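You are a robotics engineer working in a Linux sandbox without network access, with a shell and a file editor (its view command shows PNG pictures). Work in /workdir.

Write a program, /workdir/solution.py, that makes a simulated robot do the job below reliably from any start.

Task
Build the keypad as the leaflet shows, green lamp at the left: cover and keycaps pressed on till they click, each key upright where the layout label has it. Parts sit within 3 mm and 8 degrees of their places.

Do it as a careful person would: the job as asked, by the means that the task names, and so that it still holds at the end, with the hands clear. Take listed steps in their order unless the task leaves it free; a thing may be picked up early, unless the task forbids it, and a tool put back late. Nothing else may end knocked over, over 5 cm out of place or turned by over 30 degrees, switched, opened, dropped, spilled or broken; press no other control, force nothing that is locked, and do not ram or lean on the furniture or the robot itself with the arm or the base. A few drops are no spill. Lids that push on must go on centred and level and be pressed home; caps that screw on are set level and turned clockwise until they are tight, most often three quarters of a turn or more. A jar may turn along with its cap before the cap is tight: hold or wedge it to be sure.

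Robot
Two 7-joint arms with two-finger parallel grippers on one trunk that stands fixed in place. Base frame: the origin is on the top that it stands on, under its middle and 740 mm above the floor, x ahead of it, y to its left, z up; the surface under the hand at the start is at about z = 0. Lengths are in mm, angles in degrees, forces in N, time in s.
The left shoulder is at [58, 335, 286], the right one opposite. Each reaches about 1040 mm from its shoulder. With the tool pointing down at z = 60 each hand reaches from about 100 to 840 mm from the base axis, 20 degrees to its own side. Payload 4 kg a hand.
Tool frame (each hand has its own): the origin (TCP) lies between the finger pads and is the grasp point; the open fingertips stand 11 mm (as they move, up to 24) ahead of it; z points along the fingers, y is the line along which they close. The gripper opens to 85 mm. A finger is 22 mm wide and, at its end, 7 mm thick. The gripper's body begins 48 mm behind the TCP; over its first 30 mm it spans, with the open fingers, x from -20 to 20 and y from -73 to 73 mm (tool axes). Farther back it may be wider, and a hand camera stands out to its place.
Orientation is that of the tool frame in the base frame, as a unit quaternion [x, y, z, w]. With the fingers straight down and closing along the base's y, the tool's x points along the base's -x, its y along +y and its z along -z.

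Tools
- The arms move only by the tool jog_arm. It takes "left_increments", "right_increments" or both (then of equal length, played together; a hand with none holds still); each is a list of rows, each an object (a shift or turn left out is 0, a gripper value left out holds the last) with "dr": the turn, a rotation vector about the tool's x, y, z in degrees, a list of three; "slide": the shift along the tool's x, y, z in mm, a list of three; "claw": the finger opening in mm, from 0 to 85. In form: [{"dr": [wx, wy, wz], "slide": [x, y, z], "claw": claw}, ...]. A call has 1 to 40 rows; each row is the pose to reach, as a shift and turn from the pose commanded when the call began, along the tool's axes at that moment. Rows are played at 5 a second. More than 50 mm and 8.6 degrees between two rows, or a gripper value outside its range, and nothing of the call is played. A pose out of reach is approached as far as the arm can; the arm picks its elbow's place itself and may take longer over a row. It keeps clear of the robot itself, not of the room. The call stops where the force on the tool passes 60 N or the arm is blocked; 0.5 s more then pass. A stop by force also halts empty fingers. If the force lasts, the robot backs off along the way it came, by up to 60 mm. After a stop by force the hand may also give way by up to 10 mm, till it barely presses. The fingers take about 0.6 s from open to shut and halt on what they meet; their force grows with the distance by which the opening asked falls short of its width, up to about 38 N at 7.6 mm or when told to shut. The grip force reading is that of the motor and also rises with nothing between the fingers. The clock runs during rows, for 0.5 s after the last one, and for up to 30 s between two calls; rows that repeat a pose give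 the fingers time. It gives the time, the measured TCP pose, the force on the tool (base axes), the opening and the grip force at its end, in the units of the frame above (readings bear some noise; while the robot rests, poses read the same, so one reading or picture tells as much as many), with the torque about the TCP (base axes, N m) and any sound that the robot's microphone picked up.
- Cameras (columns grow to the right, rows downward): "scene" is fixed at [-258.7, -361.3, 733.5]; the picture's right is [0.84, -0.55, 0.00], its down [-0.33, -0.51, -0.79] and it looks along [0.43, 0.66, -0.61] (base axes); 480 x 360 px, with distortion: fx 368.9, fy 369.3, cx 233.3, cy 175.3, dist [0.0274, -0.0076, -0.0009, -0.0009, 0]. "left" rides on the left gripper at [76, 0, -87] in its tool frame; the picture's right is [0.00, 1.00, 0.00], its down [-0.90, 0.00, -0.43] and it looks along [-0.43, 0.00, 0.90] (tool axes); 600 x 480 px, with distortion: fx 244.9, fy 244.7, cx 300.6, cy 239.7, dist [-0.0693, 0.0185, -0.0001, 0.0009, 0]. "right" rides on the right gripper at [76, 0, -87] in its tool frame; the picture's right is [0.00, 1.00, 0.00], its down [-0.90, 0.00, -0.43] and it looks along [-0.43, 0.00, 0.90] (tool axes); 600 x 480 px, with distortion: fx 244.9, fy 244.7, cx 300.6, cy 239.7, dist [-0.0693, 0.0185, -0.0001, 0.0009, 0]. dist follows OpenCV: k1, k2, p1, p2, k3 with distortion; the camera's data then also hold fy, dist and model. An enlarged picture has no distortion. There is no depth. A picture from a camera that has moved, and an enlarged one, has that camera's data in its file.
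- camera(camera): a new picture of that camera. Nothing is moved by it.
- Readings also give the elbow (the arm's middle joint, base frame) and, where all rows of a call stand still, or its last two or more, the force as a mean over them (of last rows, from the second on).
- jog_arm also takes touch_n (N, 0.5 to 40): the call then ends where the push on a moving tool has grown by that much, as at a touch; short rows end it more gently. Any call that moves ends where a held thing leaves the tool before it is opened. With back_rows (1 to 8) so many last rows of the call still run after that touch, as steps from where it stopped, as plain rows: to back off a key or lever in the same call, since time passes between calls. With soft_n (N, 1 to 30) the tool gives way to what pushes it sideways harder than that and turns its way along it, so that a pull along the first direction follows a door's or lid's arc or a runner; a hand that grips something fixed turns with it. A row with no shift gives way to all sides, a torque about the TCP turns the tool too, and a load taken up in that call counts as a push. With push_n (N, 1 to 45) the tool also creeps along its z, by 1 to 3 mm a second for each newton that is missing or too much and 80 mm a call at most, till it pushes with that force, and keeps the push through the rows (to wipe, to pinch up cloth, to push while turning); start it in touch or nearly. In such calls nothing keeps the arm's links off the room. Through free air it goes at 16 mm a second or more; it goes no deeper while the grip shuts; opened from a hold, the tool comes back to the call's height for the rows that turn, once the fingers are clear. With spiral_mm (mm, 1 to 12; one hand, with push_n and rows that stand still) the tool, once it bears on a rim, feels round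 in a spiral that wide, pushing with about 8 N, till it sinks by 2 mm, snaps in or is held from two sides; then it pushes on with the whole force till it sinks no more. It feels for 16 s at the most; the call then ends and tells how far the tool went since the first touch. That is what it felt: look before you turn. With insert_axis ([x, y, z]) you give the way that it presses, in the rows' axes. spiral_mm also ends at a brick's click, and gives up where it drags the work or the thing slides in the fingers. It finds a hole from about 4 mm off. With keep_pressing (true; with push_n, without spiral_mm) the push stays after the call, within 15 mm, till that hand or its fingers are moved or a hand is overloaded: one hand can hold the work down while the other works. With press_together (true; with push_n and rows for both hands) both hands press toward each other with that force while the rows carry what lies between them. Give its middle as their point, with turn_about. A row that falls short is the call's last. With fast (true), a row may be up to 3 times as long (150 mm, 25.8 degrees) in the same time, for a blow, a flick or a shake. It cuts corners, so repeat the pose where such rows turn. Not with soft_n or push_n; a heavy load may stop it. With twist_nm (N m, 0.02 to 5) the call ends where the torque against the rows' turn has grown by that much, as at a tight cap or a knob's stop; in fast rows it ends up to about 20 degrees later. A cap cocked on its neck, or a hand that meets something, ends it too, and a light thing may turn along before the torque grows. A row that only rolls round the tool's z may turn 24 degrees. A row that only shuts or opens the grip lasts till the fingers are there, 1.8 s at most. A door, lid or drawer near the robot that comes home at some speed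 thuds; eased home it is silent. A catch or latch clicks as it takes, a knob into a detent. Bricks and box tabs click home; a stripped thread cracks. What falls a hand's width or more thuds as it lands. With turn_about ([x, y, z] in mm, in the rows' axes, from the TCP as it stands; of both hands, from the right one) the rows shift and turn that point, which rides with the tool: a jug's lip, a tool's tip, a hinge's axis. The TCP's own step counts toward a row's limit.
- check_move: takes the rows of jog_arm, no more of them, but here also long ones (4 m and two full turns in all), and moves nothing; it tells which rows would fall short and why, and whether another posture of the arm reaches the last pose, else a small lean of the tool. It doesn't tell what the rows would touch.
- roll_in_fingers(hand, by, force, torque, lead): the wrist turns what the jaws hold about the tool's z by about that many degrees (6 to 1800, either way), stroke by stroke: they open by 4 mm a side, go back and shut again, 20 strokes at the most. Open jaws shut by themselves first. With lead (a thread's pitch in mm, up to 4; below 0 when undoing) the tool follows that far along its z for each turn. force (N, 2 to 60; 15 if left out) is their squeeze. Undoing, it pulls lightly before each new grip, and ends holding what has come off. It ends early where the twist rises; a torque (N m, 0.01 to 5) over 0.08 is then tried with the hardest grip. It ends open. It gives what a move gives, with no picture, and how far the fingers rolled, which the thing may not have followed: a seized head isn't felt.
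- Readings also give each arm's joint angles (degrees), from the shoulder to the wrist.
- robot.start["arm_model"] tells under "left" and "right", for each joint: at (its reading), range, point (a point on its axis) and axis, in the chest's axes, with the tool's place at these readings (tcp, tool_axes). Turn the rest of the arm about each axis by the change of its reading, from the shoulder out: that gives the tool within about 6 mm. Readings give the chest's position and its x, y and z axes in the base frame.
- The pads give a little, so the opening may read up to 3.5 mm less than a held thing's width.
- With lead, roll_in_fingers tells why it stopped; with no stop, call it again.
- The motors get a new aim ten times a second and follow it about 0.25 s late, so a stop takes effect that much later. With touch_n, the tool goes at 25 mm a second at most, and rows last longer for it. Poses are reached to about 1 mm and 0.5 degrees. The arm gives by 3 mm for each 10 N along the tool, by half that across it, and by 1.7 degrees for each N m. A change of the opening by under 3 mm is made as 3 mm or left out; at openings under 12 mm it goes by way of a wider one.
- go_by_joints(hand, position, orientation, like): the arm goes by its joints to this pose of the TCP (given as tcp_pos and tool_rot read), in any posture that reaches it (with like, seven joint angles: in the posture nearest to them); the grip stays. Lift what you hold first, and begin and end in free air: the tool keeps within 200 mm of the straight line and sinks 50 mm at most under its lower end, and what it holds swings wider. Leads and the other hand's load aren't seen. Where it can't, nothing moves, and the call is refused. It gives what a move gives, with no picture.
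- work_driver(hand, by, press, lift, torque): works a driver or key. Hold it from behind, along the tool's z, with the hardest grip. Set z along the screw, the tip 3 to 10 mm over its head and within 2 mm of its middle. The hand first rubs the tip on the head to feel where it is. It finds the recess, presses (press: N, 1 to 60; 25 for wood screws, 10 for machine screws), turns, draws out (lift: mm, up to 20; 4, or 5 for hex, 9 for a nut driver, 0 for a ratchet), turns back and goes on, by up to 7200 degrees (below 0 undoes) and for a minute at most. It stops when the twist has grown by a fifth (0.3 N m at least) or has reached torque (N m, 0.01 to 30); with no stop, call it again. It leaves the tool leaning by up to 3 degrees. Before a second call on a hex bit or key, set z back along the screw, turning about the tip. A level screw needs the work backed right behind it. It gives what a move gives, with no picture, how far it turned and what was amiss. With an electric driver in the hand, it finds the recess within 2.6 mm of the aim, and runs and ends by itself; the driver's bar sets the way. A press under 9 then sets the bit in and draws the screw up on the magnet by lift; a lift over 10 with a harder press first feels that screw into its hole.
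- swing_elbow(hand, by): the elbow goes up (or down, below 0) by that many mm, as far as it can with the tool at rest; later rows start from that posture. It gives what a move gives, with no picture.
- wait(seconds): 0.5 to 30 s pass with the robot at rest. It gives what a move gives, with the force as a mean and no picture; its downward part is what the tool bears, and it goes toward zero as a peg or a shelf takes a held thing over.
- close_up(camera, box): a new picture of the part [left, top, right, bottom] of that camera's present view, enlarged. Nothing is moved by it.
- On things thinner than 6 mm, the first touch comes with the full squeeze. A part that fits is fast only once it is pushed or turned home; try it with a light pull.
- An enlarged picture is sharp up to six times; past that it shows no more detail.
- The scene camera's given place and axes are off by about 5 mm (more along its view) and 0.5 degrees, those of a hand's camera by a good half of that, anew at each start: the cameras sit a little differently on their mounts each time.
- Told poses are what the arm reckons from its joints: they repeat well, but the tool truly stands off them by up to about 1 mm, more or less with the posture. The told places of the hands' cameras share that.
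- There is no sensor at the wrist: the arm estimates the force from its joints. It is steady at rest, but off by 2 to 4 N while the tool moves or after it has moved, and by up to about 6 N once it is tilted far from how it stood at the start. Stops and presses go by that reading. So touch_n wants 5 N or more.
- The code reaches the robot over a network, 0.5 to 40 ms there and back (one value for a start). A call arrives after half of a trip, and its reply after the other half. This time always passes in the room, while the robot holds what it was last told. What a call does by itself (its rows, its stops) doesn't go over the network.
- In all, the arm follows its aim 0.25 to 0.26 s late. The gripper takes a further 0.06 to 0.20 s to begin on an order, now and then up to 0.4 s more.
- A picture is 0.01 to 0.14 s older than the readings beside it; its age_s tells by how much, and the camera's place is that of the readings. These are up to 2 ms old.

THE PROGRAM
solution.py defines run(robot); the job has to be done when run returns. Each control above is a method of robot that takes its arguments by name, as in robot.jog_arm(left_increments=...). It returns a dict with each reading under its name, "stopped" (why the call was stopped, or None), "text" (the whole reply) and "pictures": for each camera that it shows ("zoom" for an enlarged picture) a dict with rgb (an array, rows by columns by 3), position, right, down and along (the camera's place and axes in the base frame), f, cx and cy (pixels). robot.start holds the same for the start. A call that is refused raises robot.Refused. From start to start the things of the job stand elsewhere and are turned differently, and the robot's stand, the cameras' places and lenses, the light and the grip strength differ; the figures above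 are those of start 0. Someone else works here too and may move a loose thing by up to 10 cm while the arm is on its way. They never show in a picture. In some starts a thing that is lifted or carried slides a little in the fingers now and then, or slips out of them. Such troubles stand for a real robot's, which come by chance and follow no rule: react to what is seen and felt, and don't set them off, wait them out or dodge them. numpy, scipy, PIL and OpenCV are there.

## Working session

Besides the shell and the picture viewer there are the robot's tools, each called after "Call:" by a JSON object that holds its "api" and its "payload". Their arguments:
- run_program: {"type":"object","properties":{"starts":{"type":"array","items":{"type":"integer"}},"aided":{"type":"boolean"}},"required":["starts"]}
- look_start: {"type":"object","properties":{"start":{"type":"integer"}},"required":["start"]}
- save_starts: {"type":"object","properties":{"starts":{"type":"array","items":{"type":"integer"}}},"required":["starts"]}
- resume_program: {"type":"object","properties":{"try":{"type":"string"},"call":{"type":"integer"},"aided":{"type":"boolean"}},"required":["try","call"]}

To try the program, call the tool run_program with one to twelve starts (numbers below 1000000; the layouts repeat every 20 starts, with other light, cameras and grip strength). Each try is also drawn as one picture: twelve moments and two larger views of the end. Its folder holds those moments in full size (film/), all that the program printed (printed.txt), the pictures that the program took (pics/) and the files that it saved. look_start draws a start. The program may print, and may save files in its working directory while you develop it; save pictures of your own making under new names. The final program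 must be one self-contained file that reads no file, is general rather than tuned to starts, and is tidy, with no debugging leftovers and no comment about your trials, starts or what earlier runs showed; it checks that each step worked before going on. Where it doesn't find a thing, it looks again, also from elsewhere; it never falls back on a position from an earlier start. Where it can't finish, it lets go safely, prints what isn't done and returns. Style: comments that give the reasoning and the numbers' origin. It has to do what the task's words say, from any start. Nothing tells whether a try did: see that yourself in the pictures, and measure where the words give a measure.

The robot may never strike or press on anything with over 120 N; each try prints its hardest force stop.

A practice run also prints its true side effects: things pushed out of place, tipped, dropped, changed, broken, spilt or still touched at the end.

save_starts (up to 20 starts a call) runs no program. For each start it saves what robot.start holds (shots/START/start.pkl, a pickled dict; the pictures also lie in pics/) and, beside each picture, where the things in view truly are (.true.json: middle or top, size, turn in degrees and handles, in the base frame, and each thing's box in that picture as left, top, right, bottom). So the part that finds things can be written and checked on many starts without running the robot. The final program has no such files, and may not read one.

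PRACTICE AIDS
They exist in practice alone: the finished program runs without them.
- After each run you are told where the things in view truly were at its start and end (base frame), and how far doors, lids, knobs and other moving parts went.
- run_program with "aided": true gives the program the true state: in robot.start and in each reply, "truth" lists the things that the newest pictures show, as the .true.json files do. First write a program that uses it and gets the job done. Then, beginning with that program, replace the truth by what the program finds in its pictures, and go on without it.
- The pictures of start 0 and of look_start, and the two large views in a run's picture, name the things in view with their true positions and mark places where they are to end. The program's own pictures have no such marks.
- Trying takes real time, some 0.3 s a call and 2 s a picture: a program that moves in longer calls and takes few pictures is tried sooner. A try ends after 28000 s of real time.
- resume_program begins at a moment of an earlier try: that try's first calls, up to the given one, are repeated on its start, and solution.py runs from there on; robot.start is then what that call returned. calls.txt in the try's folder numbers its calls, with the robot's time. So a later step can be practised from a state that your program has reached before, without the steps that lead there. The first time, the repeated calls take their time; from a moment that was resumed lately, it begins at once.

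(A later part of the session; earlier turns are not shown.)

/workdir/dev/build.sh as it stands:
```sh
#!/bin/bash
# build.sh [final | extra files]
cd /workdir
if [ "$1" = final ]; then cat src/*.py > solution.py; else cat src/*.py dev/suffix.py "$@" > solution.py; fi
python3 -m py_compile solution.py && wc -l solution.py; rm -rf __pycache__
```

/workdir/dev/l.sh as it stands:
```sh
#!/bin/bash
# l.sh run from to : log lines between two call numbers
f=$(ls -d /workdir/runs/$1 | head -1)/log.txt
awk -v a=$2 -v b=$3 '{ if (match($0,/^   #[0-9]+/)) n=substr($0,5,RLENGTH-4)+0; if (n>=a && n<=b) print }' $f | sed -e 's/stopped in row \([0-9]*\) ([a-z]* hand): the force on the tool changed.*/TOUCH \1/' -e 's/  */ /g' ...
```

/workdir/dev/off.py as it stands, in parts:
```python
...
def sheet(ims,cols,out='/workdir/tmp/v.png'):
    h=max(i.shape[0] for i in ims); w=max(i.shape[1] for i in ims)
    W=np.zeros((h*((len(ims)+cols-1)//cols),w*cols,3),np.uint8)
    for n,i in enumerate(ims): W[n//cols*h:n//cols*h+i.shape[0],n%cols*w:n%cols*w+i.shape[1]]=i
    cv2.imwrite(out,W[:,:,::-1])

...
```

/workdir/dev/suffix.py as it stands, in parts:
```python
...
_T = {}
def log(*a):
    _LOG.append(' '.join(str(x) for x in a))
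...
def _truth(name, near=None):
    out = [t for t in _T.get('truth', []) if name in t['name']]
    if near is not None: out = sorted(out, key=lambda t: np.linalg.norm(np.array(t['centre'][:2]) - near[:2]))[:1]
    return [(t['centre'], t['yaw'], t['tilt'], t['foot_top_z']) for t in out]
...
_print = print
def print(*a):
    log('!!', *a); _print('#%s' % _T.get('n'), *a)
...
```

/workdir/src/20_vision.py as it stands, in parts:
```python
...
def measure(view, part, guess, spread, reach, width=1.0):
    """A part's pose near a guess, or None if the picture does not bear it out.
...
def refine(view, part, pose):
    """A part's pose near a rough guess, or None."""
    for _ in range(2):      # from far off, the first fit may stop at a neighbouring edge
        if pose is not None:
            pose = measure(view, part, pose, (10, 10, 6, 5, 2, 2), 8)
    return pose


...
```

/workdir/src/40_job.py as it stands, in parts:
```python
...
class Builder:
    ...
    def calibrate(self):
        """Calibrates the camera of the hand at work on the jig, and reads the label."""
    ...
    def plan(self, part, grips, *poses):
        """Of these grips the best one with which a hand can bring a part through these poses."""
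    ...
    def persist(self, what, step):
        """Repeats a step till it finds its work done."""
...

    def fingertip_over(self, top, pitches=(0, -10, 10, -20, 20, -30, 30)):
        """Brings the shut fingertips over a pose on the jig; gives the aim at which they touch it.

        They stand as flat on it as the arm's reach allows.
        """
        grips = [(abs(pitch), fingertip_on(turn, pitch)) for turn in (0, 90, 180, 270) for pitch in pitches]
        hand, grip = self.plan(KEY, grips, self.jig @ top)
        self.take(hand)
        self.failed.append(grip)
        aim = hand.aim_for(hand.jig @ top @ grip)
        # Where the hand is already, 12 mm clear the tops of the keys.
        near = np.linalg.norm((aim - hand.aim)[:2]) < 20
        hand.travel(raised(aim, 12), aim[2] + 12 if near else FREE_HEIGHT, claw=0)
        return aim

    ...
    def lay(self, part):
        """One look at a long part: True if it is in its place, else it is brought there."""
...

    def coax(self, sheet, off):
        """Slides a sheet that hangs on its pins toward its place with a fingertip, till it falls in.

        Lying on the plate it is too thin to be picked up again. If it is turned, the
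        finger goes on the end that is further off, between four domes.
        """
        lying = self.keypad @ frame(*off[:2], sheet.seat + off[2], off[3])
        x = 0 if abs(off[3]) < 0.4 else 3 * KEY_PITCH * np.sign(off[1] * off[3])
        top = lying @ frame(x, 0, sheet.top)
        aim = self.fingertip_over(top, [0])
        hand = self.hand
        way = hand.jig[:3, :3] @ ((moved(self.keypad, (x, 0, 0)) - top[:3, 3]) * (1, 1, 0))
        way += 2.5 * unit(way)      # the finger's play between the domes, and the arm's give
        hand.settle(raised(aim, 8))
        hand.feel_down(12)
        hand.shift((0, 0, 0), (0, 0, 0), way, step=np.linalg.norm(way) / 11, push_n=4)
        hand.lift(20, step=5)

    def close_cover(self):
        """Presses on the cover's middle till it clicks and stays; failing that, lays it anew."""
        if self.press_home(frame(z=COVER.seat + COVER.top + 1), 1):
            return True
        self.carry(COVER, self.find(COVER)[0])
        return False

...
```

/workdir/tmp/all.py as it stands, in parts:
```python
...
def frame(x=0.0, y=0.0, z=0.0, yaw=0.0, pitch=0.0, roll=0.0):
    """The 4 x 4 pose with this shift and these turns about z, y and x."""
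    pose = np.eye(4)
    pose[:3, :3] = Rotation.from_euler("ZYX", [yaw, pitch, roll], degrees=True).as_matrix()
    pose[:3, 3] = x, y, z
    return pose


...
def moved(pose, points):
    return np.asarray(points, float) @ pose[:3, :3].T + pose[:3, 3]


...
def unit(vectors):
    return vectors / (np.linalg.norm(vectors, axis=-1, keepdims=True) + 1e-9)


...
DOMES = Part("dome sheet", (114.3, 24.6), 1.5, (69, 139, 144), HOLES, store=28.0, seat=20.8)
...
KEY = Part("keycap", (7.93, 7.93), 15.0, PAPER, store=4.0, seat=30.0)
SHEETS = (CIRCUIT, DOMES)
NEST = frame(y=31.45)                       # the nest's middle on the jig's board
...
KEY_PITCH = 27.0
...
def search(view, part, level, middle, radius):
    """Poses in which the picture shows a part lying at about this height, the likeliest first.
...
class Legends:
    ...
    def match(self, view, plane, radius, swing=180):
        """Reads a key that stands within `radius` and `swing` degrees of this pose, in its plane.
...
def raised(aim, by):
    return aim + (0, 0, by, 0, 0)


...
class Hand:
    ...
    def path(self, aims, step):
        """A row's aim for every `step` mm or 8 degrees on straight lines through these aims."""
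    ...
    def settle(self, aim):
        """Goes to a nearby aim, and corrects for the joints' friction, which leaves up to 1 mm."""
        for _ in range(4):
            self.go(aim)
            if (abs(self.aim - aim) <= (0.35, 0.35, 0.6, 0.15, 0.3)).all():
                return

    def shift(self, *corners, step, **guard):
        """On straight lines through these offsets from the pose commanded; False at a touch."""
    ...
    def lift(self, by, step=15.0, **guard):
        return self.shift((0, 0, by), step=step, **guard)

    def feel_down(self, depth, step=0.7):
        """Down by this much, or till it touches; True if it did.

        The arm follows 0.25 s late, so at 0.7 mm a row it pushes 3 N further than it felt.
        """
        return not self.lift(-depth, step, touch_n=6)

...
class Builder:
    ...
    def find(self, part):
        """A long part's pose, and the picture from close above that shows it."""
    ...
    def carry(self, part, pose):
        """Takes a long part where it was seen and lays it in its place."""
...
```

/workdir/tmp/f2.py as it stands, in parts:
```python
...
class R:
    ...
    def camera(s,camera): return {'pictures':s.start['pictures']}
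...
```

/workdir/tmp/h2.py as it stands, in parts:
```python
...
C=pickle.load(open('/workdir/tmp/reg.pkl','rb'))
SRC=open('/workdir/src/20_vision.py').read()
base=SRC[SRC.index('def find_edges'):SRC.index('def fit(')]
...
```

```bash
cd /workdir; python3 - <<'E'
import glob,re,os
for d in sorted(glob.glob('runs/0[234]*')):
    if not os.path.exists(d+'/log.txt'): continue
    L=open(d+'/log.txt').read().split('\n'); step=''; last=None
    for i,l in enumerate(L):
        if l.startswith('=='): step=l
        if 'measure dome' in l or 'measure circuit' in l: last=re.sub(r'\.0','',l[l.rfind('[(['):])
        if (('sheet' in step) or step=='') and re.match(r'   #\d+ t=\S+ [lr] 1[34] ',l) and ' w 0.0' in l:
            prev=L[i-1]; nxt=next((m for m in L[i:] if 'measure dome' in m or 'measure circuit' in m),'')
            f=lambda s:re.sub(' +',' ',re.search(r'\[.*?\] F \[.*?\]',s).group(0)) if ' F [' in s else ''
            print(d[5:],l.split()[0],last,'|',f(prev),'->',f(l),'|',re.sub(r'\.0','',nxt[nxt.rfind('[(['):]))
E
```

```text
030_start11 #9 None | [ 327.1 294.9 74.4 -270.57 -19.95] F [-1.0, -0.7, -1.3] -> [ 321.6 337.1 88.6 -179.87 -9.98] F [-1.1, -1.2, -1.1] | 
038_start15 #112 [([325, 288, 24], -90, 0, [21, 26])] | [ 325.2 286.7 46.4 -180.11 0.11] F [1.5, 0.1, 2.3] -> [ 324.5 290.2 46.3 -180.23 0.11] F [1.0, -2.5, 3.7] | [([325, 289, 24], -90, 0, [21, 26])]
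038_start15 #122 [([325, 289, 24], -90, 0, [21, 26])] | [ 324.1 287.4 46.4 -179.77 -0.34] F [0.3, 1.4, 2.5] -> [ 324.5 290.8 46.2 -179.88 -0.34] F [0.2, 0.2, 4.3] | [([325, 289, 24], -90, 0, [21, 26])]
038_start15 #132 [([325, 289, 24], -90, 0, [21, 26])] | [ 325.2 287.1 46.4 -179.77 0. ] F [1.2, -0.5, 1.9] -> [ 324.8 290.5 46.4 -179.77 0.23] F [1.9, -1.9, 3.8] | [([325, 289, 24], -90, 0, [21, 26])]
038_start15 #142 [([325, 289, 24], -90, 0, [21, 26])] | [ 324.7 287.4 46.5 -179.77 -0.11] F [0.5, -0.6, 2.0] -> [ 324.9 290.3 46.3 -179.89 -0. ] F [0.4, -3.8, 6.0] | [([325, 289, 24], -90, 0, [21, 26])]
038_start15 #152 [([325, 289, 24], -90, 0, [21, 26])] | [ 324.4 287.6 46.4 -180.11 0.11] F [2.0, -1.5, 3.3] -> [ 323.9 290.9 46.4 -180.23 0.12] F [2.6, -5.8, 4.8] | [([325, 289, 24], -90, 0, [21, 26])]
038_start15 #162 [([325, 289, 24], -90, 0, [21, 26])] | [ 324.4 287.9 46.4 -179.66 0.34] F [1.3, -2.6, 0.9] -> [ 324.4 291. 46.3 -179.77 0.46] F [2.3, -5.1, 3.9] | [([325, 289, 24], -90, 0, [21, 26])]
038_start17 #101 [([326, 391, 28], -90, 10, [21, 35])] | [ 328.4 391.6 51.7 -180.34 0.23] F [-0.5, 1.1, 1.7] -> [ 326.6 387.8 51.6 -180.34 0.34] F [0.5, 1.9, 2.9] | [([325, 389, 28], -90, 10, [21, 35])]
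038_start17 #111 [([325, 389, 28], -90, 10, [21, 35])] | [ 327.6 389.9 52. -180.57 0. ] F [-1.1, -1.0, -0.8] -> [ 327.2 387.8 51.5 -180.34 0.34] F [0.1, 2.7, 5.1] | [([325, 386, 24], -90, 0, [21, 26])]
038_start17 #118 [([325, 386, 24], -90, 0, [21, 26])] | [ 327.2 386.9 45.9 -180.34 0.23] F [-1.5, 2.0, 0.7] -> [ 327. 390.6 45.9 -180.34 0.23] F [-0.5, -0.2, 3.1] | [([325, 389, 24], -90, 0, [21, 26])]
038_start18 #200 [([324, 388, 24], -89, 2, [20, 28])] | [ 320. 470.9 50. -178.97 -0.34] F [-1.2, 1.2, 0.4] -> [ 323.6 470.5 46.5 -178.97 -0.34] F [-1.8, 1.8, 2.4] | [([326, 388, 20], -90, 0, [20, 21])]
038_start18 #238 [([323, 389, 27], -90, 9, [20, 34])] | [ 319.7 390.7 51. -179.89 0. ] F [-0.3, 2.3, 2.9] -> [ 324.8 389.2 51.5 -179.89 0. ] F [-1.4, 2.6, 5.8] | [([323, 389, 27], -90, 9, [20, 34])]
038_start18 #248 [([323, 389, 27], -90, 9, [20, 34])] | [ 319.7 390.5 50.8 -179.77 0.11] F [-0.8, 0.4, 2.2] -> [ 324.5 389.2 51.6 -179.77 0.11] F [0.5, 1.3, 2.3] | [([323, 389, 27], -90, 9, [20, 34])]
038_start18 #258 [([323, 389, 27], -90, 9, [20, 34])] | [ 319.8 391. 51. -179.88 -0.34] F [-1.4, 1.2, 2.0] -> [ 322.9 389.6 51.7 -179.77 -0.46] F [-2.9, 1.5, 5.5] | [([323, 389, 27], -90, 9, [20, 34])]
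038_start18 #266 [([323, 389, 27], -90, 9, [20, 34])] | [ 320.3 390.9 51.1 -179.77 0.11] F [-1.0, 0.3, 2.1] -> [ 323. 389.5 51.3 -179.66 -0. ] F [-4.0, 2.4, 3.9] | [([323, 389, 27], -90, 9, [20, 34])]
038_start18 #276 [([323, 389, 27], -90, 9, [20, 34])] | [ 320.1 391.1 51. -180.11 -0.23] F [-0.8, 1.3, 0.7] -> [ 322.3 389.7 51.3 -180. -0.46] F [-3.2, 3.0, 3.5] | [([323, 389, 27], -90, 9, [20, 34])]
038_start18 #286 [([323, 389, 27], -90, 9, [20, 34])] | [ 320.1 390.7 50.9 -179.77 -0.11] F [0.7, 0.0, 1.6] -> [ 322.5 389.7 51.5 -179.77 -0.34] F [-1.4, 0.1, 2.8] | [([323, 388, 27], -90, 9, [20, 34])]
038_start18 #296 [([323, 388, 27], -90, 9, [20, 34])] | [ 320.8 389.8 51.1 -179.54 0.11] F [0.2, 2.0, 1.7] -> [ 324.3 390.2 51.4 -179.54 0.23] F [-2.0, 1.3, 4.3] | [([323, 389, 27], -90, 9, [20, 34])]
038_start18 #306 [([323, 389, 27], -90, 9, [20, 34])] | [ 320.2 390. 51. -179.66 -0.46] F [-0.1, 0.0, 1.2] -> [ 324.9 389.9 49.8 -179.66 -0.46] F [0.1, -1.2, -0.1] | 
038_start22 #187 [([326, 188, 24], -90, 0, [21, 26])] | [ 325.8 186.6 46.4 -180. 0.23] F [-0.3, -0.4, 0.5] -> [ 324.5 190. 46. -180. 0.23] F [1.2, -1.7, 2.3] | [([325, 189, 24], -90, 0, [21, 26])]
038_start22 #197 [([325, 189, 24], -90, 0, [21, 26])] | [ 325.4 187.2 46.1 -180. 0.11] F [0.5, -0.4, 1.4] -> [ 324.9 189.4 46.1 -180. 0.11] F [0.3, -2.4, 3.6] | [([325, 189, 24], -90, 0, [21, 26])]
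038_start22 #210 [([325, 189, 24], -90, 0, [21, 26])] | [ 325. 186.7 46.2 -179.66 -0.23] F [0.2, 0.2, 0.6] -> [ 325.1 188.8 46.1 -179.77 -0.23] F [-0.7, -1.6, 4.3] | [([325, 189, 24], -90, 0, [21, 26])]
038_start22 #223 [([325, 189, 24], -90, 0, [21, 26])] | [ 324.6 186.9 46.4 -180.23 0.11] F [-0.4, -0.1, 1.1] -> [ 324.4 189.3 46.5 -180.23 0.12] F [-0.5, -1.8, 3.1] | [([325, 189, 24], -90, 0, [21, 26])]
038_start22 #236 [([325, 189, 24], -90, 0, [21, 26])] | [ 324.8 187.6 46.1 -180.34 0.23] F [0.1, -0.6, 1.2] -> [ 325.2 190.3 46. -180.34 0.23] F [-0.2, -2.5, 4.1] | [([325, 189, 24], -90, 0, [21, 26])]
038_start22 #248 [([325, 189, 24], -90, 0, [21, 26])] | [ 324.6 187.4 46.2 -180.11 0.11] F [-0.3, -0.8, 1.3] -> [ 324.9 189.5 46.2 -180. 0.11] F [-0.5, -2.1, 3.5] | [([325, 189, 24], -90, 0, [21, 26])]
038_start22 #258 [([325, 189, 24], -90, 0, [21, 26])] | [ 325.6 186.6 46.1 -180. 0. ] F [-0.2, 0.2, 1.1] -> [ 325.3 189.5 45.9 -180.12 0.12] F [-0.5, -3.7, 5.5] | [([325, 189, 24], -90, 0, [21, 26])]
038_start22 #268 [([325, 189, 24], -90, 0, [21, 26])] | [ 324.6 187. 46.1 -180. 0.11] F [-1.1, 0.4, 1.8] -> [ 325. 189.6 46.1 -180.12 0.12] F [-0.9, -1.6, 3.8] | 
038_start31 #143 [([326, 334, 28], -90, 10, [21, 35])] | [ 328.3 333. 52.3 -180.92 -0.23] F [0.6, 0.0, 5.6] -> [ 326.8 340.1 52.1 -180.92 -0.23] F [2.3, 0.2, 2.6] | [([326, 338, 24], -90, 0, [21, 26])]
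038_start31 #153 [([326, 338, 24], -90, 0, [21, 26])] | [ 327.4 335. 47.5 -180.34 -0.23] F [-0.2, 1.8, 1.9] -> [ 326.4 339. 46.1 -180.34 -0.11] F [0.1, 0.6, 1.8] | [([326, 338, 24], -90, 0, [21, 26])]
039_start28 #10 None |  -> [ 317.7 578.8 90.1 -266.54 -14.48] F [-0.8, -1.2, 0.7] | 
039_start28 #12 None | [ 317.9 578.9 89.9 -266.72 -14.47] F [0.0, -0.9, -1.0] -> [ 298.6 567.3 89.9 -173.89 -10.92] F [0.0, -0.4, 0.1] | 
039_start28 #14 None | [ 298.8 567.4 90. -174. -10.92] F [-0.5, -1.7, 0.1] -> [274. 532.7 68.6 -90.01 -10.15] F [-0.5, -0.1, -0.4] | 
041_start28 #8 None | [275. 534. 58.4 -89.9 -10.38] F [-0.2, -0.5, 0.5] -> [275.7 534.6 55.4 -89.9 -9.82] F [-3.4, -5.4, 37.4] | 
041_start28 #11 None | [275.4 534.1 59. -89.93 -9.66] F [-1.3, -0.9, -0.3] -> [276.2 534.6 54.9 -90.01 -9.16] F [-3.9, -3.6, 36.8] | 
045_start36 #178 [([326, -214, 24], -90, 0, [21, 26])] |  -> [ 305.3 -212.9 96.4 -86.03 -1.46] F [-1.8, -0.2, -0.6] | [([325, -214, 24], -90, 0, [21, 26])]
045_start36 #179 [([326, -214, 24], -90, 0, [21, 26])] | [ 305.3 -212.9 96.4 -86.03 -1.46] F [-1.8, -0.2, -0.6] -> [ 327.3 -212.2 59.7 -0. 0.11] F [-1.6, 0.4, -0.5] | [([325, -214, 24], -90, 0, [21, 26])]
045_start47 #160 [([275, -64, 24], -90, 0, [21, 26])] |  -> [245.4 -61.5 91.3 -85.96 4.45] F [-0.5, -0.2, -0.8] | [([276, -62, 24], -90, 0, [21, 26])]
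045_start47 #162 [([275, -64, 24], -90, 0, [21, 26])] | [245.2 -61.5 91.3 -86.04 4.44] F [-0.3, -2.1, 0.2] -> [275.1 -63. 58.5 -0.23 0.23] F [1.5, -1.8, -0.8] | [([276, -62, 24], -90, 0, [21, 26])]
```

```bash
cd /workdir; ls dev; cat dev/p1.py | head -40; grep -n "measure dome" runs/033_start11/log.txt | tail -3 | cut -c1-250; dev/l.sh 038_start18 231 231 200
```

```text
base.py
build.sh
l.sh
mont.py
off.py
p1.py
reg.py
suffix.py
vis.py

def probe(robot):
    link = Link(robot); hand = Hand(link, 'left')
    def st(tag):
        _print(tag, hand.aim[:3], hand.reading('force'), link.sounds); link.sounds.clear()
    hand.mount_error = frame(0.09, -0.14, -2.12, -0.19, 0.16, -0.03)
    jig = frame(275.06, 537.22, 0, -89.94) @ np.linalg.inv(NEST); hand.leaflet = 430
    N = jig @ NEST
    def see():
        hand.travel(np.array([337.3, 537.6, 95.1, -0.12, 10.21]), claw=85)
        v = hand.picture(moved(N @ frame(z=20), COVER.box(22)))
        j = sight_jig(v, jig); p = measure(v, COVER, j @ NEST @ frame(z=21), (3, 3, 3, 1, 2, 3), 3)
        _print('cover', numbers(between(j @ NEST, p)))
    aim = hand.aim_for(N @ frame(z=31) @ fingertip_on(0, -10)); aim[1] = 534
    for way in ((0, -2), (2, 0), (-2, 0), (0, 2), (-3, 0)):
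        hand.travel(raised(aim, 12), claw=0)
        hand.go(raised(aim, 2), step=6)
        hand.lift(-4.5, step=1.5); st('touch')
        hand.jog([{"slide": (np.array([*way, 0]) @ hand.tool[:3, :3] * k).tolist()} for k in (0.25, .5, .75, 1, 1)]); st('drag %s' % (way,))
        hand.lift(-10, step=1.5); _print(link.sounds, hand.aim[:3], hand.reading("force"))
        hand.lift(17, step=3)
        popped = not link.latched; st("up")
        see()
        if not popped: break
11:  measure dome sheet 8 [324.17 339.27  23.44 -89.87  -0.09   5.52] ('vs guess', array([-2.12, -1.93,  3.08,  0.2 , -0.09,  5.52])) []
 #231 close_up [71, 0, 529, 366]
 measure dome sheet 8 [319.83 390.29 23.41 -89.96 0.18 6.88] ('vs guess', array([ 1.24, -4.16, 2.89, -0.04, 0.18, 6.88])) [([323.0, 389.0, 27.0], -90.0, 9, [20.0, 34.0])]
 sight_jig [ 0.06 0.28 -0.36 -0.03]
```

```bash
cd /workdir; python3 - <<'E'
def sub(f,a,b):
    s=open(f).read(); assert s.count(a)==1,(f,a,s.count(a)); open(f,'w').write(s.replace(a,b))
V='src/20_vision.py'; J='src/40_job.py'
sub(V,'''    for _ in range(2):      # from far off, the first fit may stop at a neighbouring edge
        if pose is not None:
            pose = measure(view, part, pose, (10, 10, 6, 5, 2, 2), 8)
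''','''    roll = 10 if part in SHEETS else 2      # a sheet that hangs on both pins leans by up to 14
    for _ in range(2):      # from far off, the first fit may stop at a neighbouring edge
        if pose is not None:
            pose = measure(view, part, pose, (10, 10, 6, 5, 2, roll), 8)
''')
sub(J,'''    def fingertip_over(self, top, pitches=(0, -10, 10, -20, 20, -30, 30)):''','''    def fingertip_over(self, top, turns=(0, 90, 180, 270), pitches=(0, -10, 10, -20, 20, -30, 30)):''')
sub(J,'''for turn in (0, 90, 180, 270) for pitch in pitches]
        hand, grip = self.plan(KEY, grips, self.jig @ top)''','''for turn in turns for pitch in pitches]
        hand, grip = self.plan(KEY, grips, self.jig @ top)''')
s=open(J).read()
a=s.index('    def coax(self'); b=s.index('    def close_cover')
s=s[:a]+'''    def coax(self, sheet, off):
        """Slides a sheet that hangs on its pins toward its place with a fingertip, till it falls in.

        Lying on the plate it is too thin to be picked up again. If it is turned, the
        finger goes on the end that is further off. It stands between four domes, and
        has to push them with its broad side: the narrow one slips through.
        """
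        lying = self.keypad @ frame(*off[:2], sheet.seat + off[2], off[3])
        x = 0 if abs(off[3]) < 0.4 else 3 * KEY_PITCH * np.sign(off[1] * off[3])
        top = lying @ frame(x, 0, sheet.top)
        way = (moved(self.keypad, (x, 0, 0)) - top[:3, 3]) * (1, 1, 0)
        aim = self.fingertip_over(top, (0, 180) if abs(way[1]) > abs(way[0]) else (90, 270), [0])
        hand = self.hand
        # 2.5 mm more for the finger's play between the domes and for the arm's give.
        way = hand.jig[:3, :3] @ (way + 2.5 * unit(way))
        hand.settle(raised(aim, 8))
        hand.feel_down(12)
        hand.shift((0, 0, 0), (0, 0, 0), way, step=np.linalg.norm(way) / 11, push_n=4)
        hand.lift(20, step=5)

'''+s[b:]
open(J,'w').write(s)
E
cat > dev/p2.py <<'E'

def _setup(robot, side, nest):
    b = Builder(robot)
    b.hand = b.hands[side == 'right']
    b.jig = frame(*nest, 0, -90) @ np.linalg.inv(NEST)
    for h in b.hands: h.leaflet = nest[0] + 155
    b.calibrate()
    return b
def _show(b):
    _offset = b.offset
    def offset(part):
        pose, off = _offset(part); _print('#%d' % _T['n'], part.name, off.round(1), _truth(part.name.split()[0])); return pose, off
    b.offset = offset
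def probe(robot):
    y = robot.start['left_tcp_pos'][1]
    b = _setup(robot, *(('right', (275, -62)) if y > 700 else ('left', (325, 388 if y > 360 else 338))))
    _show(b)
    b.places[DOMES] = b.hand.jig @ NEST @ frame(z=DOMES.seat)
    b.persist('dome', lambda: b.lay(DOMES))
E
dev/build.sh dev/p2.py
```

```text
1631 solution.py
```

Call:
{"api": "resume_program", "payload": {"try": "038_start18", "call": 231, "aided": true}}

```text
start 18: the program ran to its end; ended at 380 s after 40 calls; force stops 0; side effects: none; picture: runs/047_start18/film.png
truly, at the start (base frame, mm): keypad back plate middle [70.0, 626.0, 7.0], turned -116.0 degrees; keypad circuit sheet middle [432.0, 680.0, 28.0], turned -91.0 degrees; rubber dome sheet middle [350.0, 684.0, 31.0], turned -89.0 degrees; keypad cover middle [431.0, 390.0, 8.0], turned -88.0 degrees; keycap middle [198.0, 20.0, 12.0], turned -111.0 degrees; keycap middle [153.0, 34.0, 12.0], turned -105.0 degrees; keycap middle [246.0, 4.0, 12.0], turned -107.0 degrees; keycap middle [186.0, 132.0, 12.0], turned -113.0 degrees; keycap middle [291.0, -14.0, 12.0], turned -107.0 degrees; keycap middle [278.0, 96.0, 12.0], turned -104.0 degrees; keycap middle [261.0, 50.0, 12.0], turned -107.0 degrees; keycap middle [169.0, 86.0, 12.0], turned -110.0 degrees; keycap middle [249.0, 163.0, 12.0], turned -105.0 degrees; keycap middle [342.0, 129.0, 12.0], turned -107.0 degrees; keycap middle [217.0, 67.0, 12.0], turned -113.0 degrees; keycap middle [204.0, 178.0, 12.0], turned -109.0 degrees
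truly, at the end (base frame, mm): keypad back plate middle [326.0, 381.0, 19.0], turned -90.0 degrees; keypad circuit sheet middle [326.0, 387.0, 20.0], turned -90.0 degrees; rubber dome sheet middle [326.0, 388.0, 24.0], turned -90.0 degrees; keypad cover middle [431.0, 390.0, 8.0], turned -88.0 degrees; keycap middle [198.0, 20.0, 12.0], turned -111.0 degrees; keycap middle [153.0, 34.0, 12.0], turned -105.0 degrees; keycap middle [246.0, 4.0, 12.0], turned -107.0 degrees; keycap middle [186.0, 132.0, 12.0], turned -113.0 degrees; keycap middle [291.0, -14.0, 12.0], turned -107.0 degrees; keycap middle [278.0, 96.0, 12.0], turned -104.0 degrees; keycap middle [261.0, 50.0, 12.0], turned -107.0 degrees; keycap middle [169.0, 86.0, 12.0], turned -110.0 degrees; keycap middle [249.0, 163.0, 12.0], turned -105.0 degrees; keycap middle [342.0, 129.0, 12.0], turned -107.0 degrees; keycap middle [217.0, 67.0, 12.0], turned -113.0 degrees; keycap middle [204.0, 178.0, 12.0], turned -109.0 degrees
#28 dome sheet [-1.7 -2.1  3.8  0.1 -0.1  9.4] [([323.0, 389.0, 27.0], -90.0, 9, [20.0, 34.0])]
#40 dome sheet [-0.2  0.7  0.3 -0.1 -0.   0.3] [([326.0, 388.0, 24.0], -90.0, 0, [21.0, 26.0])]
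calls 40 real s 56
```

Call:
{"api": "resume_program", "payload": {"try": "046_start27", "call": 131, "aided": true}}

```text
start 27: the program ran to its end; ended at 268 s after 41 calls; force stops 0; side effects: none; picture: runs/048_start27/film.png
truly, at the start (base frame, mm): keypad back plate middle [56.0, 166.0, 7.0], turned -164.0 degrees; keypad circuit sheet middle [382.0, 230.0, 28.0], turned -91.0 degrees; rubber dome sheet middle [300.0, 234.0, 31.0], turned -89.0 degrees; keypad cover middle [391.0, -66.0, 8.0], turned -90.0 degrees; keycap middle [221.0, -420.0, 12.0], turned -90.0 degrees; keycap middle [272.0, -418.0, 12.0], turned -87.0 degrees; keycap middle [171.0, -318.0, 12.0], turned -92.0 degrees; keycap middle [321.0, -420.0, 12.0], turned -87.0 degrees; keycap middle [270.0, -320.0, 12.0], turned -84.0 degrees; keycap middle [270.0, -370.0, 12.0], turned -86.0 degrees; keycap middle [220.0, -268.0, 12.0], turned -85.0 degrees; keycap middle [319.0, -267.0, 12.0], turned -86.0 degrees; keycap middle [223.0, -369.0, 12.0], turned -93.0 degrees; keycap middle [172.0, -270.0, 12.0], turned -89.0 degrees; keycap middle [320.0, -318.0, 12.0], turned -96.0 degrees; keycap middle [219.0, -321.0, 12.0], turned -84.0 degrees
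truly, at the end (base frame, mm): keypad back plate middle [275.0, -68.0, 19.0], turned -90.0 degrees; keypad circuit sheet middle [274.0, -63.0, 20.0], turned -90.0 degrees; rubber dome sheet middle [275.0, -63.0, 24.0], turned -90.0 degrees; keypad cover middle [391.0, -66.0, 8.0], turned -90.0 degrees; keycap middle [171.0, -318.0, 12.0], turned -92.0 degrees; keycap middle [321.0, -420.0, 12.0], turned -87.0 degrees; keycap middle [220.0, -268.0, 12.0], turned -85.0 degrees; keycap middle [319.0, -267.0, 12.0], turned -86.0 degrees; keycap middle [172.0, -270.0, 12.0], turned -89.0 degrees; keycap middle [219.0, -321.0, 12.0], turned -84.0 degrees; keycap middle [271.0, -271.0, 12.0], turned -93.0 degrees; keycap tray middle [246.0, -344.0, 5.0], turned -89.0 degrees; leaflet middle [551.0, -94.0, 133.0], turned -86.0 degrees
#30 dome sheet [-0.4  0.7  5.7 -0.  -0.2 13.2] [([275.0, -62.0, 29.0], -90.0, 14, [21.0, 38.0])]
#41 dome sheet [ 0.4 -0.2  0.6 -0.  -0.   0.5] [([275.0, -63.0, 24.0], -90.0, 0, [21.0, 26.0])]
calls 41 real s 51
```

```bash
cd /workdir; cat > dev/p3.py <<'E'

def probe(robot):
    side = 'right' if robot.start['left_tcp_pos'][1] > 715 and robot.start['left_tcp_pos'][2] > 280 else 'left'
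    robot.camera(camera=side)
    c = _truth('back plate')[0][0]; nest = (c[0], c[1] + 6.3)
    b = Builder(robot)
    b.hand = b.hands[side == 'right']
    b.jig = frame(*nest, 0, -90) @ np.linalg.inv(NEST)
    for h in b.hands: h.leaflet = nest[0] + 155
    b.calibrate()
    _offset = b.offset
    def offset(part):
        pose, off = _offset(part); _print('#%d' % _T['n'], part.name[:4], off.round(1).tolist(), _truth(part.name.split()[0])[0][2:]); return pose, off
    b.offset = offset
    table = {388: ((4, 0, 0), (0, 4, 0)), 538: ((0, -4, 0), (0, 0, 1.5)), -212: ((0, 0, -1.5), (-3, -3, 0)), -12: ((0, 4, 0), (2, -4, -1)), 238: ((-3, 3, 1), (5, 6, 0))}
    offs = table[min(table, key=lambda y: abs(y - nest[1]))]
    for part, o in zip(SHEETS, offs):
        _print('offset', o)
        b.keypad = NEST @ frame(o[0], o[1], 0, o[2])
        b.carry(part, b.find(part)[0])
        b.keypad = NEST
        b.persist(part.name, lambda: b.lay(part))
E
dev/build.sh dev/p3.py; for s in 17 49 16 45 34; do grep -B3 "== laying the circuit" runs/046_start$s/log.txt | grep -o "#[0-9]*" ; grep -B5 "== laying the circuit" runs/046_start$s/log.txt | grep -o "#[0-9]* close_up" ; done
```

```text
1634 solution.py
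#54 close_up
#81 close_up
#93 close_up
#61 close_up
#54 close_up
```

Call:
{"api": "resume_program", "payload": {"try": "046_start17", "call": 53, "aided": true}}

```text
start 17: the program ran to its end; ended at 221 s after 90 calls; force stops 0; side effects: none; picture: runs/049_start17/film.png
truly, at the start (base frame, mm): keypad back plate middle [123.0, 646.0, 7.0], turned -101.0 degrees; keypad circuit sheet middle [432.0, 680.0, 28.0], turned -91.0 degrees; rubber dome sheet middle [350.0, 684.0, 31.0], turned -89.0 degrees; keypad cover middle [441.0, 368.0, 8.0], turned -89.0 degrees; keycap middle [323.0, -5.0, 12.0], turned -71.0 degrees; keycap middle [279.0, -22.0, 12.0], turned -65.0 degrees; keycap middle [371.0, 14.0, 12.0], turned -67.0 degrees; keycap middle [242.0, 74.0, 12.0], turned -73.0 degrees; keycap middle [417.0, 29.0, 12.0], turned -67.0 degrees; keycap middle [336.0, 106.0, 12.0], turned -64.0 degrees; keycap middle [352.0, 59.0, 12.0], turned -67.0 degrees; keycap middle [259.0, 28.0, 12.0], turned -71.0 degrees; keycap middle [271.0, 138.0, 12.0], turned -65.0 degrees; keycap middle [364.0, 172.0, 12.0], turned -67.0 degrees; keycap middle [308.0, 44.0, 12.0], turned -73.0 degrees; keycap middle [226.0, 121.0, 12.0], turned -70.0 degrees
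truly, at the end (base frame, mm): keypad back plate middle [325.0, 382.0, 19.0], turned -90.0 degrees; keypad circuit sheet middle [324.0, 389.0, 20.0], turned -90.0 degrees; rubber dome sheet middle [326.0, 388.0, 24.0], turned -90.0 degrees; keypad cover middle [441.0, 368.0, 8.0], turned -89.0 degrees; keycap middle [323.0, -5.0, 12.0], turned -71.0 degrees; keycap middle [279.0, -22.0, 12.0], turned -65.0 degrees; keycap middle [371.0, 14.0, 12.0], turned -67.0 degrees; keycap middle [242.0, 74.0, 12.0], turned -73.0 degrees; keycap middle [417.0, 29.0, 12.0], turned -67.0 degrees; keycap middle [336.0, 106.0, 12.0], turned -64.0 degrees; keycap middle [352.0, 59.0, 12.0], turned -67.0 degrees; keycap middle [259.0, 28.0, 12.0], turned -71.0 degrees; keycap middle [271.0, 138.0, 12.0], turned -65.0 degrees; keycap middle [364.0, 172.0, 12.0], turned -67.0 degrees; keycap middle [308.0, 44.0, 12.0], turned -73.0 degrees; keycap middle [226.0, 121.0, 12.0], turned -70.0 degrees
offset (4, 0, 0)
#60 circ [4.3, 1.2, 5.0, -0.2, 0.3, 11.4] (12, [20.0, 31.0])
#68 circ [-0.6, -0.4, 0.1, 0.1, 0.3, 0.2] (0, [20.0, 21.0])
offset (0, 4, 0)
#90 dome [0.4, 0.6, -0.1, -0.0, 0.3, 1.6] (0, [21.0, 26.0])
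calls 90 real s 116
```

Call:
{"api": "resume_program", "payload": {"try": "046_start49", "call": 80, "aided": true}}

```text
start 49: the program ran to its end; ended at 276 s after 88 calls; force stops 0; side effects: none; picture: runs/050_start49/film.png
truly, at the start (base frame, mm): keypad back plate middle [39.0, 657.0, 7.0], turned 96.0 degrees; keypad circuit sheet middle [379.0, 835.0, 28.0], turned -90.0 degrees; rubber dome sheet middle [300.0, 834.0, 31.0], turned -89.0 degrees; keypad cover middle [387.0, 543.0, 8.0], turned -81.0 degrees; keycap middle [247.0, 180.0, 12.0], turned -93.0 degrees; keycap middle [200.0, 180.0, 12.0], turned -88.0 degrees; keycap middle [298.0, 179.0, 12.0], turned -90.0 degrees; keycap middle [203.0, 284.0, 12.0], turned -96.0 degrees; keycap middle [347.0, 175.0, 12.0], turned -90.0 degrees; keycap middle [301.0, 277.0, 12.0], turned -87.0 degrees; keycap middle [299.0, 227.0, 12.0], turned -89.0 degrees; keycap middle [201.0, 234.0, 12.0], turned -93.0 degrees; keycap middle [254.0, 331.0, 12.0], turned -88.0 degrees; keycap middle [353.0, 327.0, 12.0], turned -90.0 degrees; keycap middle [252.0, 230.0, 12.0], turned -96.0 degrees; keycap middle [206.0, 333.0, 12.0], turned -92.0 degrees
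truly, at the end (base frame, mm): keypad back plate middle [276.0, 532.0, 19.0], turned -90.0 degrees; keypad circuit sheet middle [275.0, 538.0, 20.0], turned -90.0 degrees; rubber dome sheet middle [276.0, 537.0, 24.0], turned -90.0 degrees; keypad cover middle [387.0, 543.0, 8.0], turned -81.0 degrees; keycap middle [247.0, 180.0, 12.0], turned -93.0 degrees; keycap middle [200.0, 180.0, 12.0], turned -88.0 degrees; keycap middle [298.0, 179.0, 12.0], turned -90.0 degrees; keycap middle [203.0, 284.0, 12.0], turned -96.0 degrees; keycap middle [347.0, 175.0, 12.0], turned -90.0 degrees; keycap middle [301.0, 277.0, 12.0], turned -87.0 degrees; keycap middle [299.0, 227.0, 12.0], turned -89.0 degrees; keycap middle [201.0, 234.0, 12.0], turned -93.0 degrees; keycap middle [254.0, 331.0, 12.0], turned -88.0 degrees; keycap middle [353.0, 327.0, 12.0], turned -90.0 degrees; keycap middle [252.0, 230.0, 12.0], turned -96.0 degrees; keycap middle [206.0, 333.0, 12.0], turned -92.0 degrees
offset (0, -4, 0)
#56 circ [-0.6, -1.3, 3.6, -1.1, -1.8, 0.2] (2, [20.0, 28.0])
#66 circ [-0.1, 0.2, 0.2, -0.0, 0.0, 0.1] (0, [20.0, 21.0])
offset (0, 0, 1.5)
#88 dome [0.4, 1.1, 0.2, 0.1, -0.1, 0.1] (0, [21.0, 26.0])
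calls 88 real s 112
```

Call:
{"api": "resume_program", "payload": {"try": "046_start45", "call": 60, "aided": true}}

```text
start 45: the program ran to its end; ended at 292 s after 123 calls; force stops 0; side effects: none; picture: runs/051_start45/film.png
truly, at the start (base frame, mm): keypad back plate middle [139.0, 93.0, 7.0], turned -86.0 degrees; keypad circuit sheet middle [430.0, 280.0, 28.0], turned -89.0 degrees; rubber dome sheet middle [350.0, 285.0, 31.0], turned -89.0 degrees; keypad cover middle [429.0, -9.0, 8.0], turned -92.0 degrees; keycap middle [217.0, -379.0, 12.0], turned -102.0 degrees; keycap middle [170.0, -371.0, 12.0], turned -97.0 degrees; keycap middle [267.0, -388.0, 12.0], turned -99.0 degrees; keycap middle [190.0, -269.0, 12.0], turned -105.0 degrees; keycap middle [314.0, -400.0, 12.0], turned -99.0 degrees; keycap middle [286.0, -292.0, 12.0], turned -96.0 degrees; keycap middle [275.0, -341.0, 12.0], turned -99.0 degrees; keycap middle [180.0, -318.0, 12.0], turned -102.0 degrees; keycap middle [248.0, -230.0, 12.0], turned -97.0 degrees; keycap middle [345.0, -251.0, 12.0], turned -99.0 degrees; keycap middle [230.0, -330.0, 12.0], turned -105.0 degrees; keycap middle [201.0, -221.0, 12.0], turned -101.0 degrees
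truly, at the end (base frame, mm): keypad back plate middle [326.0, -18.0, 19.0], turned -90.0 degrees; keypad circuit sheet middle [326.0, -12.0, 20.0], turned -90.0 degrees; rubber dome sheet middle [326.0, -13.0, 24.0], turned -90.0 degrees; keypad cover middle [429.0, -9.0, 8.0], turned -92.0 degrees; keycap middle [217.0, -379.0, 12.0], turned -102.0 degrees; keycap middle [170.0, -371.0, 12.0], turned -97.0 degrees; keycap middle [267.0, -388.0, 12.0], turned -99.0 degrees; keycap middle [190.0, -269.0, 12.0], turned -105.0 degrees; keycap middle [314.0, -400.0, 12.0], turned -99.0 degrees; keycap middle [286.0, -292.0, 12.0], turned -96.0 degrees; keycap middle [275.0, -341.0, 12.0], turned -99.0 degrees; keycap middle [180.0, -318.0, 12.0], turned -102.0 degrees; keycap middle [248.0, -230.0, 12.0], turned -97.0 degrees; keycap middle [345.0, -251.0, 12.0], turned -99.0 degrees; keycap middle [230.0, -330.0, 12.0], turned -105.0 degrees; keycap middle [201.0, -221.0, 12.0], turned -101.0 degrees
offset (0, 4, 0)
#52 circ [-0.1, 5.2, 5.9, 0.2, -0.1, 13.6] (13, [20.0, 32.0])
#63 circ [0.2, 2.5, 5.4, 0.2, -0.2, 12.2] (12, [20.0, 31.0])
#77 circ [0.3, 1.9, 5.4, 0.2, -0.2, 12.1] (12, [20.0, 31.0])
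#88 circ [-0.5, -0.3, 0.3, 0.2, -0.0, 0.1] (0, [20.0, 21.0])
offset (2, -4, -1)
#109 dome [-0.0, -1.8, 3.9, 0.0, -0.8, 7.3] (8, [21.0, 34.0])
#123 dome [-0.0, 0.8, 0.4, 0.1, -0.3, -0.1] (0, [21.0, 26.0])
calls 123 real s 165
```

Call:
{"api": "resume_program", "payload": {"try": "046_start34", "call": 53, "aided": true}}

```text
start 34: the program ran to its end; ended at 300 s after 135 calls; force stops 0; side effects: none; picture: runs/052_start34/film.png
truly, at the start (base frame, mm): keypad circuit sheet middle [382.0, 530.0, 28.0], turned -91.0 degrees; rubber dome sheet middle [300.0, 534.0, 31.0], turned -89.0 degrees; keypad cover middle [386.0, 321.0, 8.0], turned -109.0 degrees; keycap middle [152.0, -121.0, 12.0], turned -93.0 degrees; keycap middle [105.0, -120.0, 12.0], turned -88.0 degrees; keycap middle [203.0, -122.0, 12.0], turned -90.0 degrees; keycap middle [108.0, -17.0, 12.0], turned -96.0 degrees; keycap middle [252.0, -126.0, 12.0], turned -90.0 degrees; keycap middle [206.0, -24.0, 12.0], turned -87.0 degrees; keycap middle [204.0, -74.0, 12.0], turned -89.0 degrees; keycap middle [106.0, -66.0, 12.0], turned -93.0 degrees; keycap middle [159.0, 31.0, 12.0], turned -88.0 degrees; keycap middle [258.0, 26.0, 12.0], turned -90.0 degrees; keycap middle [157.0, -70.0, 12.0], turned -96.0 degrees; keycap middle [111.0, 32.0, 12.0], turned -92.0 degrees; keycap middle [256.0, -25.0, 12.0], turned -99.0 degrees
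truly, at the end (base frame, mm): keypad back plate middle [274.0, 232.0, 19.0], turned -90.0 degrees; keypad circuit sheet middle [274.0, 238.0, 20.0], turned -90.0 degrees; rubber dome sheet middle [274.0, 238.0, 24.0], turned -90.0 degrees; keypad cover middle [386.0, 321.0, 8.0], turned -109.0 degrees; keycap middle [152.0, -121.0, 12.0], turned -93.0 degrees; keycap middle [105.0, -120.0, 12.0], turned -88.0 degrees; keycap middle [203.0, -122.0, 12.0], turned -90.0 degrees; keycap middle [108.0, -17.0, 12.0], turned -96.0 degrees; keycap middle [252.0, -126.0, 12.0], turned -90.0 degrees; keycap middle [206.0, -24.0, 12.0], turned -87.0 degrees; keycap middle [204.0, -74.0, 12.0], turned -89.0 degrees; keycap middle [106.0, -66.0, 12.0], turned -93.0 degrees; keycap middle [159.0, 31.0, 12.0], turned -88.0 degrees; keycap middle [258.0, 26.0, 12.0], turned -90.0 degrees; keycap middle [157.0, -70.0, 12.0], turned -96.0 degrees; keycap middle [111.0, 32.0, 12.0], turned -92.0 degrees
offset (-3, 3, 1)
#48 circ [-3.1, 3.2, 5.6, 0.7, 0.1, 11.7] (12, [20.0, 31.0])
#59 circ [0.9, -0.6, 0.1, 0.3, 0.0, 0.3] (0, [20.0, 21.0])
offset (5, 6, 0)
#80 dome [4.8, 6.4, 5.3, -0.4, 0.3, 11.7] (12, [21.0, 37.0])
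#125 dome [1.6, 0.9, 4.5, -0.4, 0.1, 10.1] (10, [21.0, 35.0])
#135 dome [-0.3, -0.7, 0.1, 0.2, 0.3, -0.1] (0, [21.0, 26.0])
calls 135 real s 170
```

```bash
cd /workdir; dev/l.sh 052_start34 80 100 190 | grep -v "swing\|sight"; dev/l.sh 046_start49 46 53 220 | grep -v swing;  dev/l.sh 046_start49 286 294 200 | grep -v swing
```

```text
 #80 close_up [56, 0, 561, 404]
 measure dome sheet 8 [281.54 233.17 26.12 -90.3 0.23 11.71] ('vs guess', array([-0.38, 0.8 , 5.69, -0.27, 0.23, 11.71])) [([281.0, 233.0, 29.0], -90.0, 12, [21.0, 37.0])]
 measure dome sheet 8 [281.55 233.13 26.15 -90.32 0.26 11.74] ('vs guess', array([ 0.04, 0.02, 0.02, -0.02, 0.03, 0.04])) [([281.0, 233.0, 29.0], -90.0, 12, [21.0, 37.0])]
 #81 t=205.2 l 10 [ 299.4 500.5 250.7 -181.86 -17.49] F [-0.3, -1.7, 2.1] w 85.1 0.1 j [2, 14, 36, 106, 2, 76, 35] 
 #82 t=207.5 l 9 [ 199.3 728.9 299.6 -179.89 -0.23] F [-1.5, 0.1, 2.3] w 85.1 0.1 j [-39, 19, 44, 89, -13, 77, 84] 
 #84 t=211.9 r 11 [ 371.3 -437.2 203. -123.19 -15.69] F [0.7, 2.4, -2.7] w 85.1 0.1 j [-8, 15, -3, 112, 17, 61, 53] 
 #85 t=214.6 r 10 [366.9 -79.9 143.4 -61.18 -2.32] F [-0.3, 1.9, -1.1] w 85.1 0.1 j [20, 27, -28, 109, 20, 49, 60] 
 #87 t=218.3 r 10 [304.6 237.7 137.9 -0.01 10.33] F [-0.6, 2.5, -2.2] w 85.1 0.0 j [50, 58, -32, 52, 18, 79, 106] 
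 #89 close_up [101, 5, 497, 322]
 #90 t=223.2 r 14 [256.8 237.7 142.9 -93.98 3. ] F [0.6, 3.2, -0.6] w 85.1 0.0 j [78, 46, 15, 70, -13, 63, 24] 
 #91 t=226.4 r 13 [ 211.9 237.4 148.2 -179.77 -3.21] F [1.1, 1.1, -2.9] w 85.1 0.0 j [90, 49, 35, 68, -30, 73, -55] 
 #93 close_up [83, 0, 520, 349]
 measure jig 8 [240.19 238.41 -6.2 -89.69 0.17 -0.52] ('vs guess', array([-0.66, -3.17, -6.2 , 0.29, 0.17, -0.52])) 
 measure jig 8 [240.19 238.4 -6.22 -89.69 0.17 -0.54] ('vs guess', array([ 0. , -0. , -0.02, -0. , 0. , -0.02])) 
 measure jig 8 [240.19 238.4 -6.2 90.31 -0.17 0.51] ('vs guess', array([ 3.65, 0.17, -6.2 , 0.31, -0.17, 0.51])) 
 measure jig 8 [240.19 238.4 -6.22 90.31 -0.17 0.54] ('vs guess', array([ 0. , -0. , -0.02, -0. , 0. , 0.03])) 
 #94 t=230.1 r 8 [ 226.2 263.3 128.5 -134.93 3.55] F [-0.2, 0.0, -1.0] w 85.1 0.1 j [78, 48, 6, 66, -3, 63, -28] 
 #95 t=232.2 r 8 [239.2 288.4 107.8 -89.88 10.14] F [-2.2, 1.5, -0.9] w 85.1 0.1 j [68, 49, -8, 70, 4, 52, 15] 
 #96 close_up [175, 64, 428, 267]
 #97 t=235.4 r 13 [ 238.3 326.7 101. -172.38 -8.87] F [-0.1, 0.4, -3.9] w 85.1 0.0 j [73, 68, 7, 29, -14, 88, -61] 
 #98 t=238.5 r 13 [ 235.9 363.4 95.4 -255.01 -28.24] F [0.2, 0.4, 1.6] w 85.1 0.1 j [74, 52, 10, 72, -40, 39, -116] 
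 #99 close_up [122, 0, 475, 282]
 #100 t=241.9 r 14 [ 239.8 232.5 95.3 -161.24 -28.16] F [0.3, 3.1, -2.5] w 85.1 0.0 j [60, 67, -7, 39, -13, 94, -44] 
 #46 t=83.6 l 15 [ 154.5 593.9 89.9 -176.68 -3.78] F [-0.2, 1.6, 0.0] w 56.2 35.3 j [-95, 26, -37, 132, 34, 34, 28] 
 #48 t=88.1 l 14 [ 274.6 494.5 53. -270. -3.97] F [-1.5, 0.8, -0.1] w 56.2 35.1 j [-65, 32, -41, 139, 63, 28, 59] 
 #50 close_up [31, 30, 562, 454]
 measure back plate 6 [274.21 536.49 30.31 -89.84 0.16 -0.12] ('vs guess', array([ 1.55, -0.4 , -0.54, 0.08, 0.19, -0.05])) [([275.0, 531.0, 38.0], -90.0, 0, [31.0, 46.0])]
 sight_jig [ 0.45 0.15 -0.11 -0.03]
 #51 t=90.5 l 2 [ 274.4 495.5 44. -269.92 -3.97] F [0.3, -0.2, 0.3] w 56.2 35.0 j [-50, 29, -21, 140, 53, 17, 70] 
 #52 close_up [29, 25, 563, 453]
 measure back plate 6 None [([275.0, 532.0, 29.0], -90.0, 0, [21.0, 36.0])]
!! laying the back plate: the back plate is not seen in the fingers; trying again
 #53 t=93.3 l 11 [ 195.5 562.2 89.8 -208.02 -3.81] F [0.3, -0.3, 1.6] w 56.2 35.3 j [-72, 20, -20, 136, 23, 28, 60] 
 #286 t=464.8 l 11 [ 288.1 552.9 69.6 -180.34 0.11] F [-2.7, -2.2, 21.0] w 0.0 25.8 j [-52, 27, -9, 128, 10, 25, 35] 
 #287 t=466.2 l 4 [ 287.5 552.5 68.8 -180.34 0.11] F [-1.5, -2.9, 25.4] w 0.0 26.1 j [-52, 27, -9, 129, 10, 25, 35] heard: snap
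 #288 t=468.5 l 9 [ 287.8 552.1 81.8 -180.34 0.11] F [0.4, 1.6, -0.1] w 0.0 25.7 j [-52, 25, -10, 128, 9, 28, 36] 
== key 5 of the far row
 #289 t=470.7 l 8 [ 317.9 364.9 89.9 -134.9 -6.19] F [-0.5, -0.5, 0.7] w 32.0 0.1 j [-12, 21, -1, 133, -6, 32, -28] 
 #290 t=472.8 l 8 [347.3 178. 56.4 -89.15 -12.1 ] F [-0.7, -0.1, 2.9] w 32.0 0.0 j [14, 28, -4, 133, -34, 17, -75] 
 #291 close_up [238, 204, 355, 298]
 read 4 0.58 other 0.49 [347.09 175.64 4. -91.26 0. 0. ] vs guess [-1.06 0.26 -1.81] [([347.0, 175.0, 12.0], -90.0, 0, [4.0, 19.0])]
 #292 t=475.2 l 7 [347.1 110.6 220.1 -90.24 10.06] F [0.4, 1.7, 0.5] w 85.0 0.1 j [67, 19, 30, 104, -1, 66, -126] 
 #293 close_up [161, 52, 436, 273]
 keys {0: [288, 633, 31, -90], 1: [288, 606, 31, -90], 2: [288, 579, 31, -90], 3: [288, 552, 31, -90], 4: [347, 175, 4, -91], 5: [302, 277, 4, -87], 6: [299, 227, 4, -90], 7: [201, 234, 4, -93], 8: [2
!! key 5 of the far row: the keycap is not seen where it was; trying again
 #294 t=479.5 l 2 [347.4 110.6 221. -90.24 10.06] F [2.2, 1.5, 1.0] w 85.0 0.0 j [67, 19, 30, 104, -1, 66, -126] 
```

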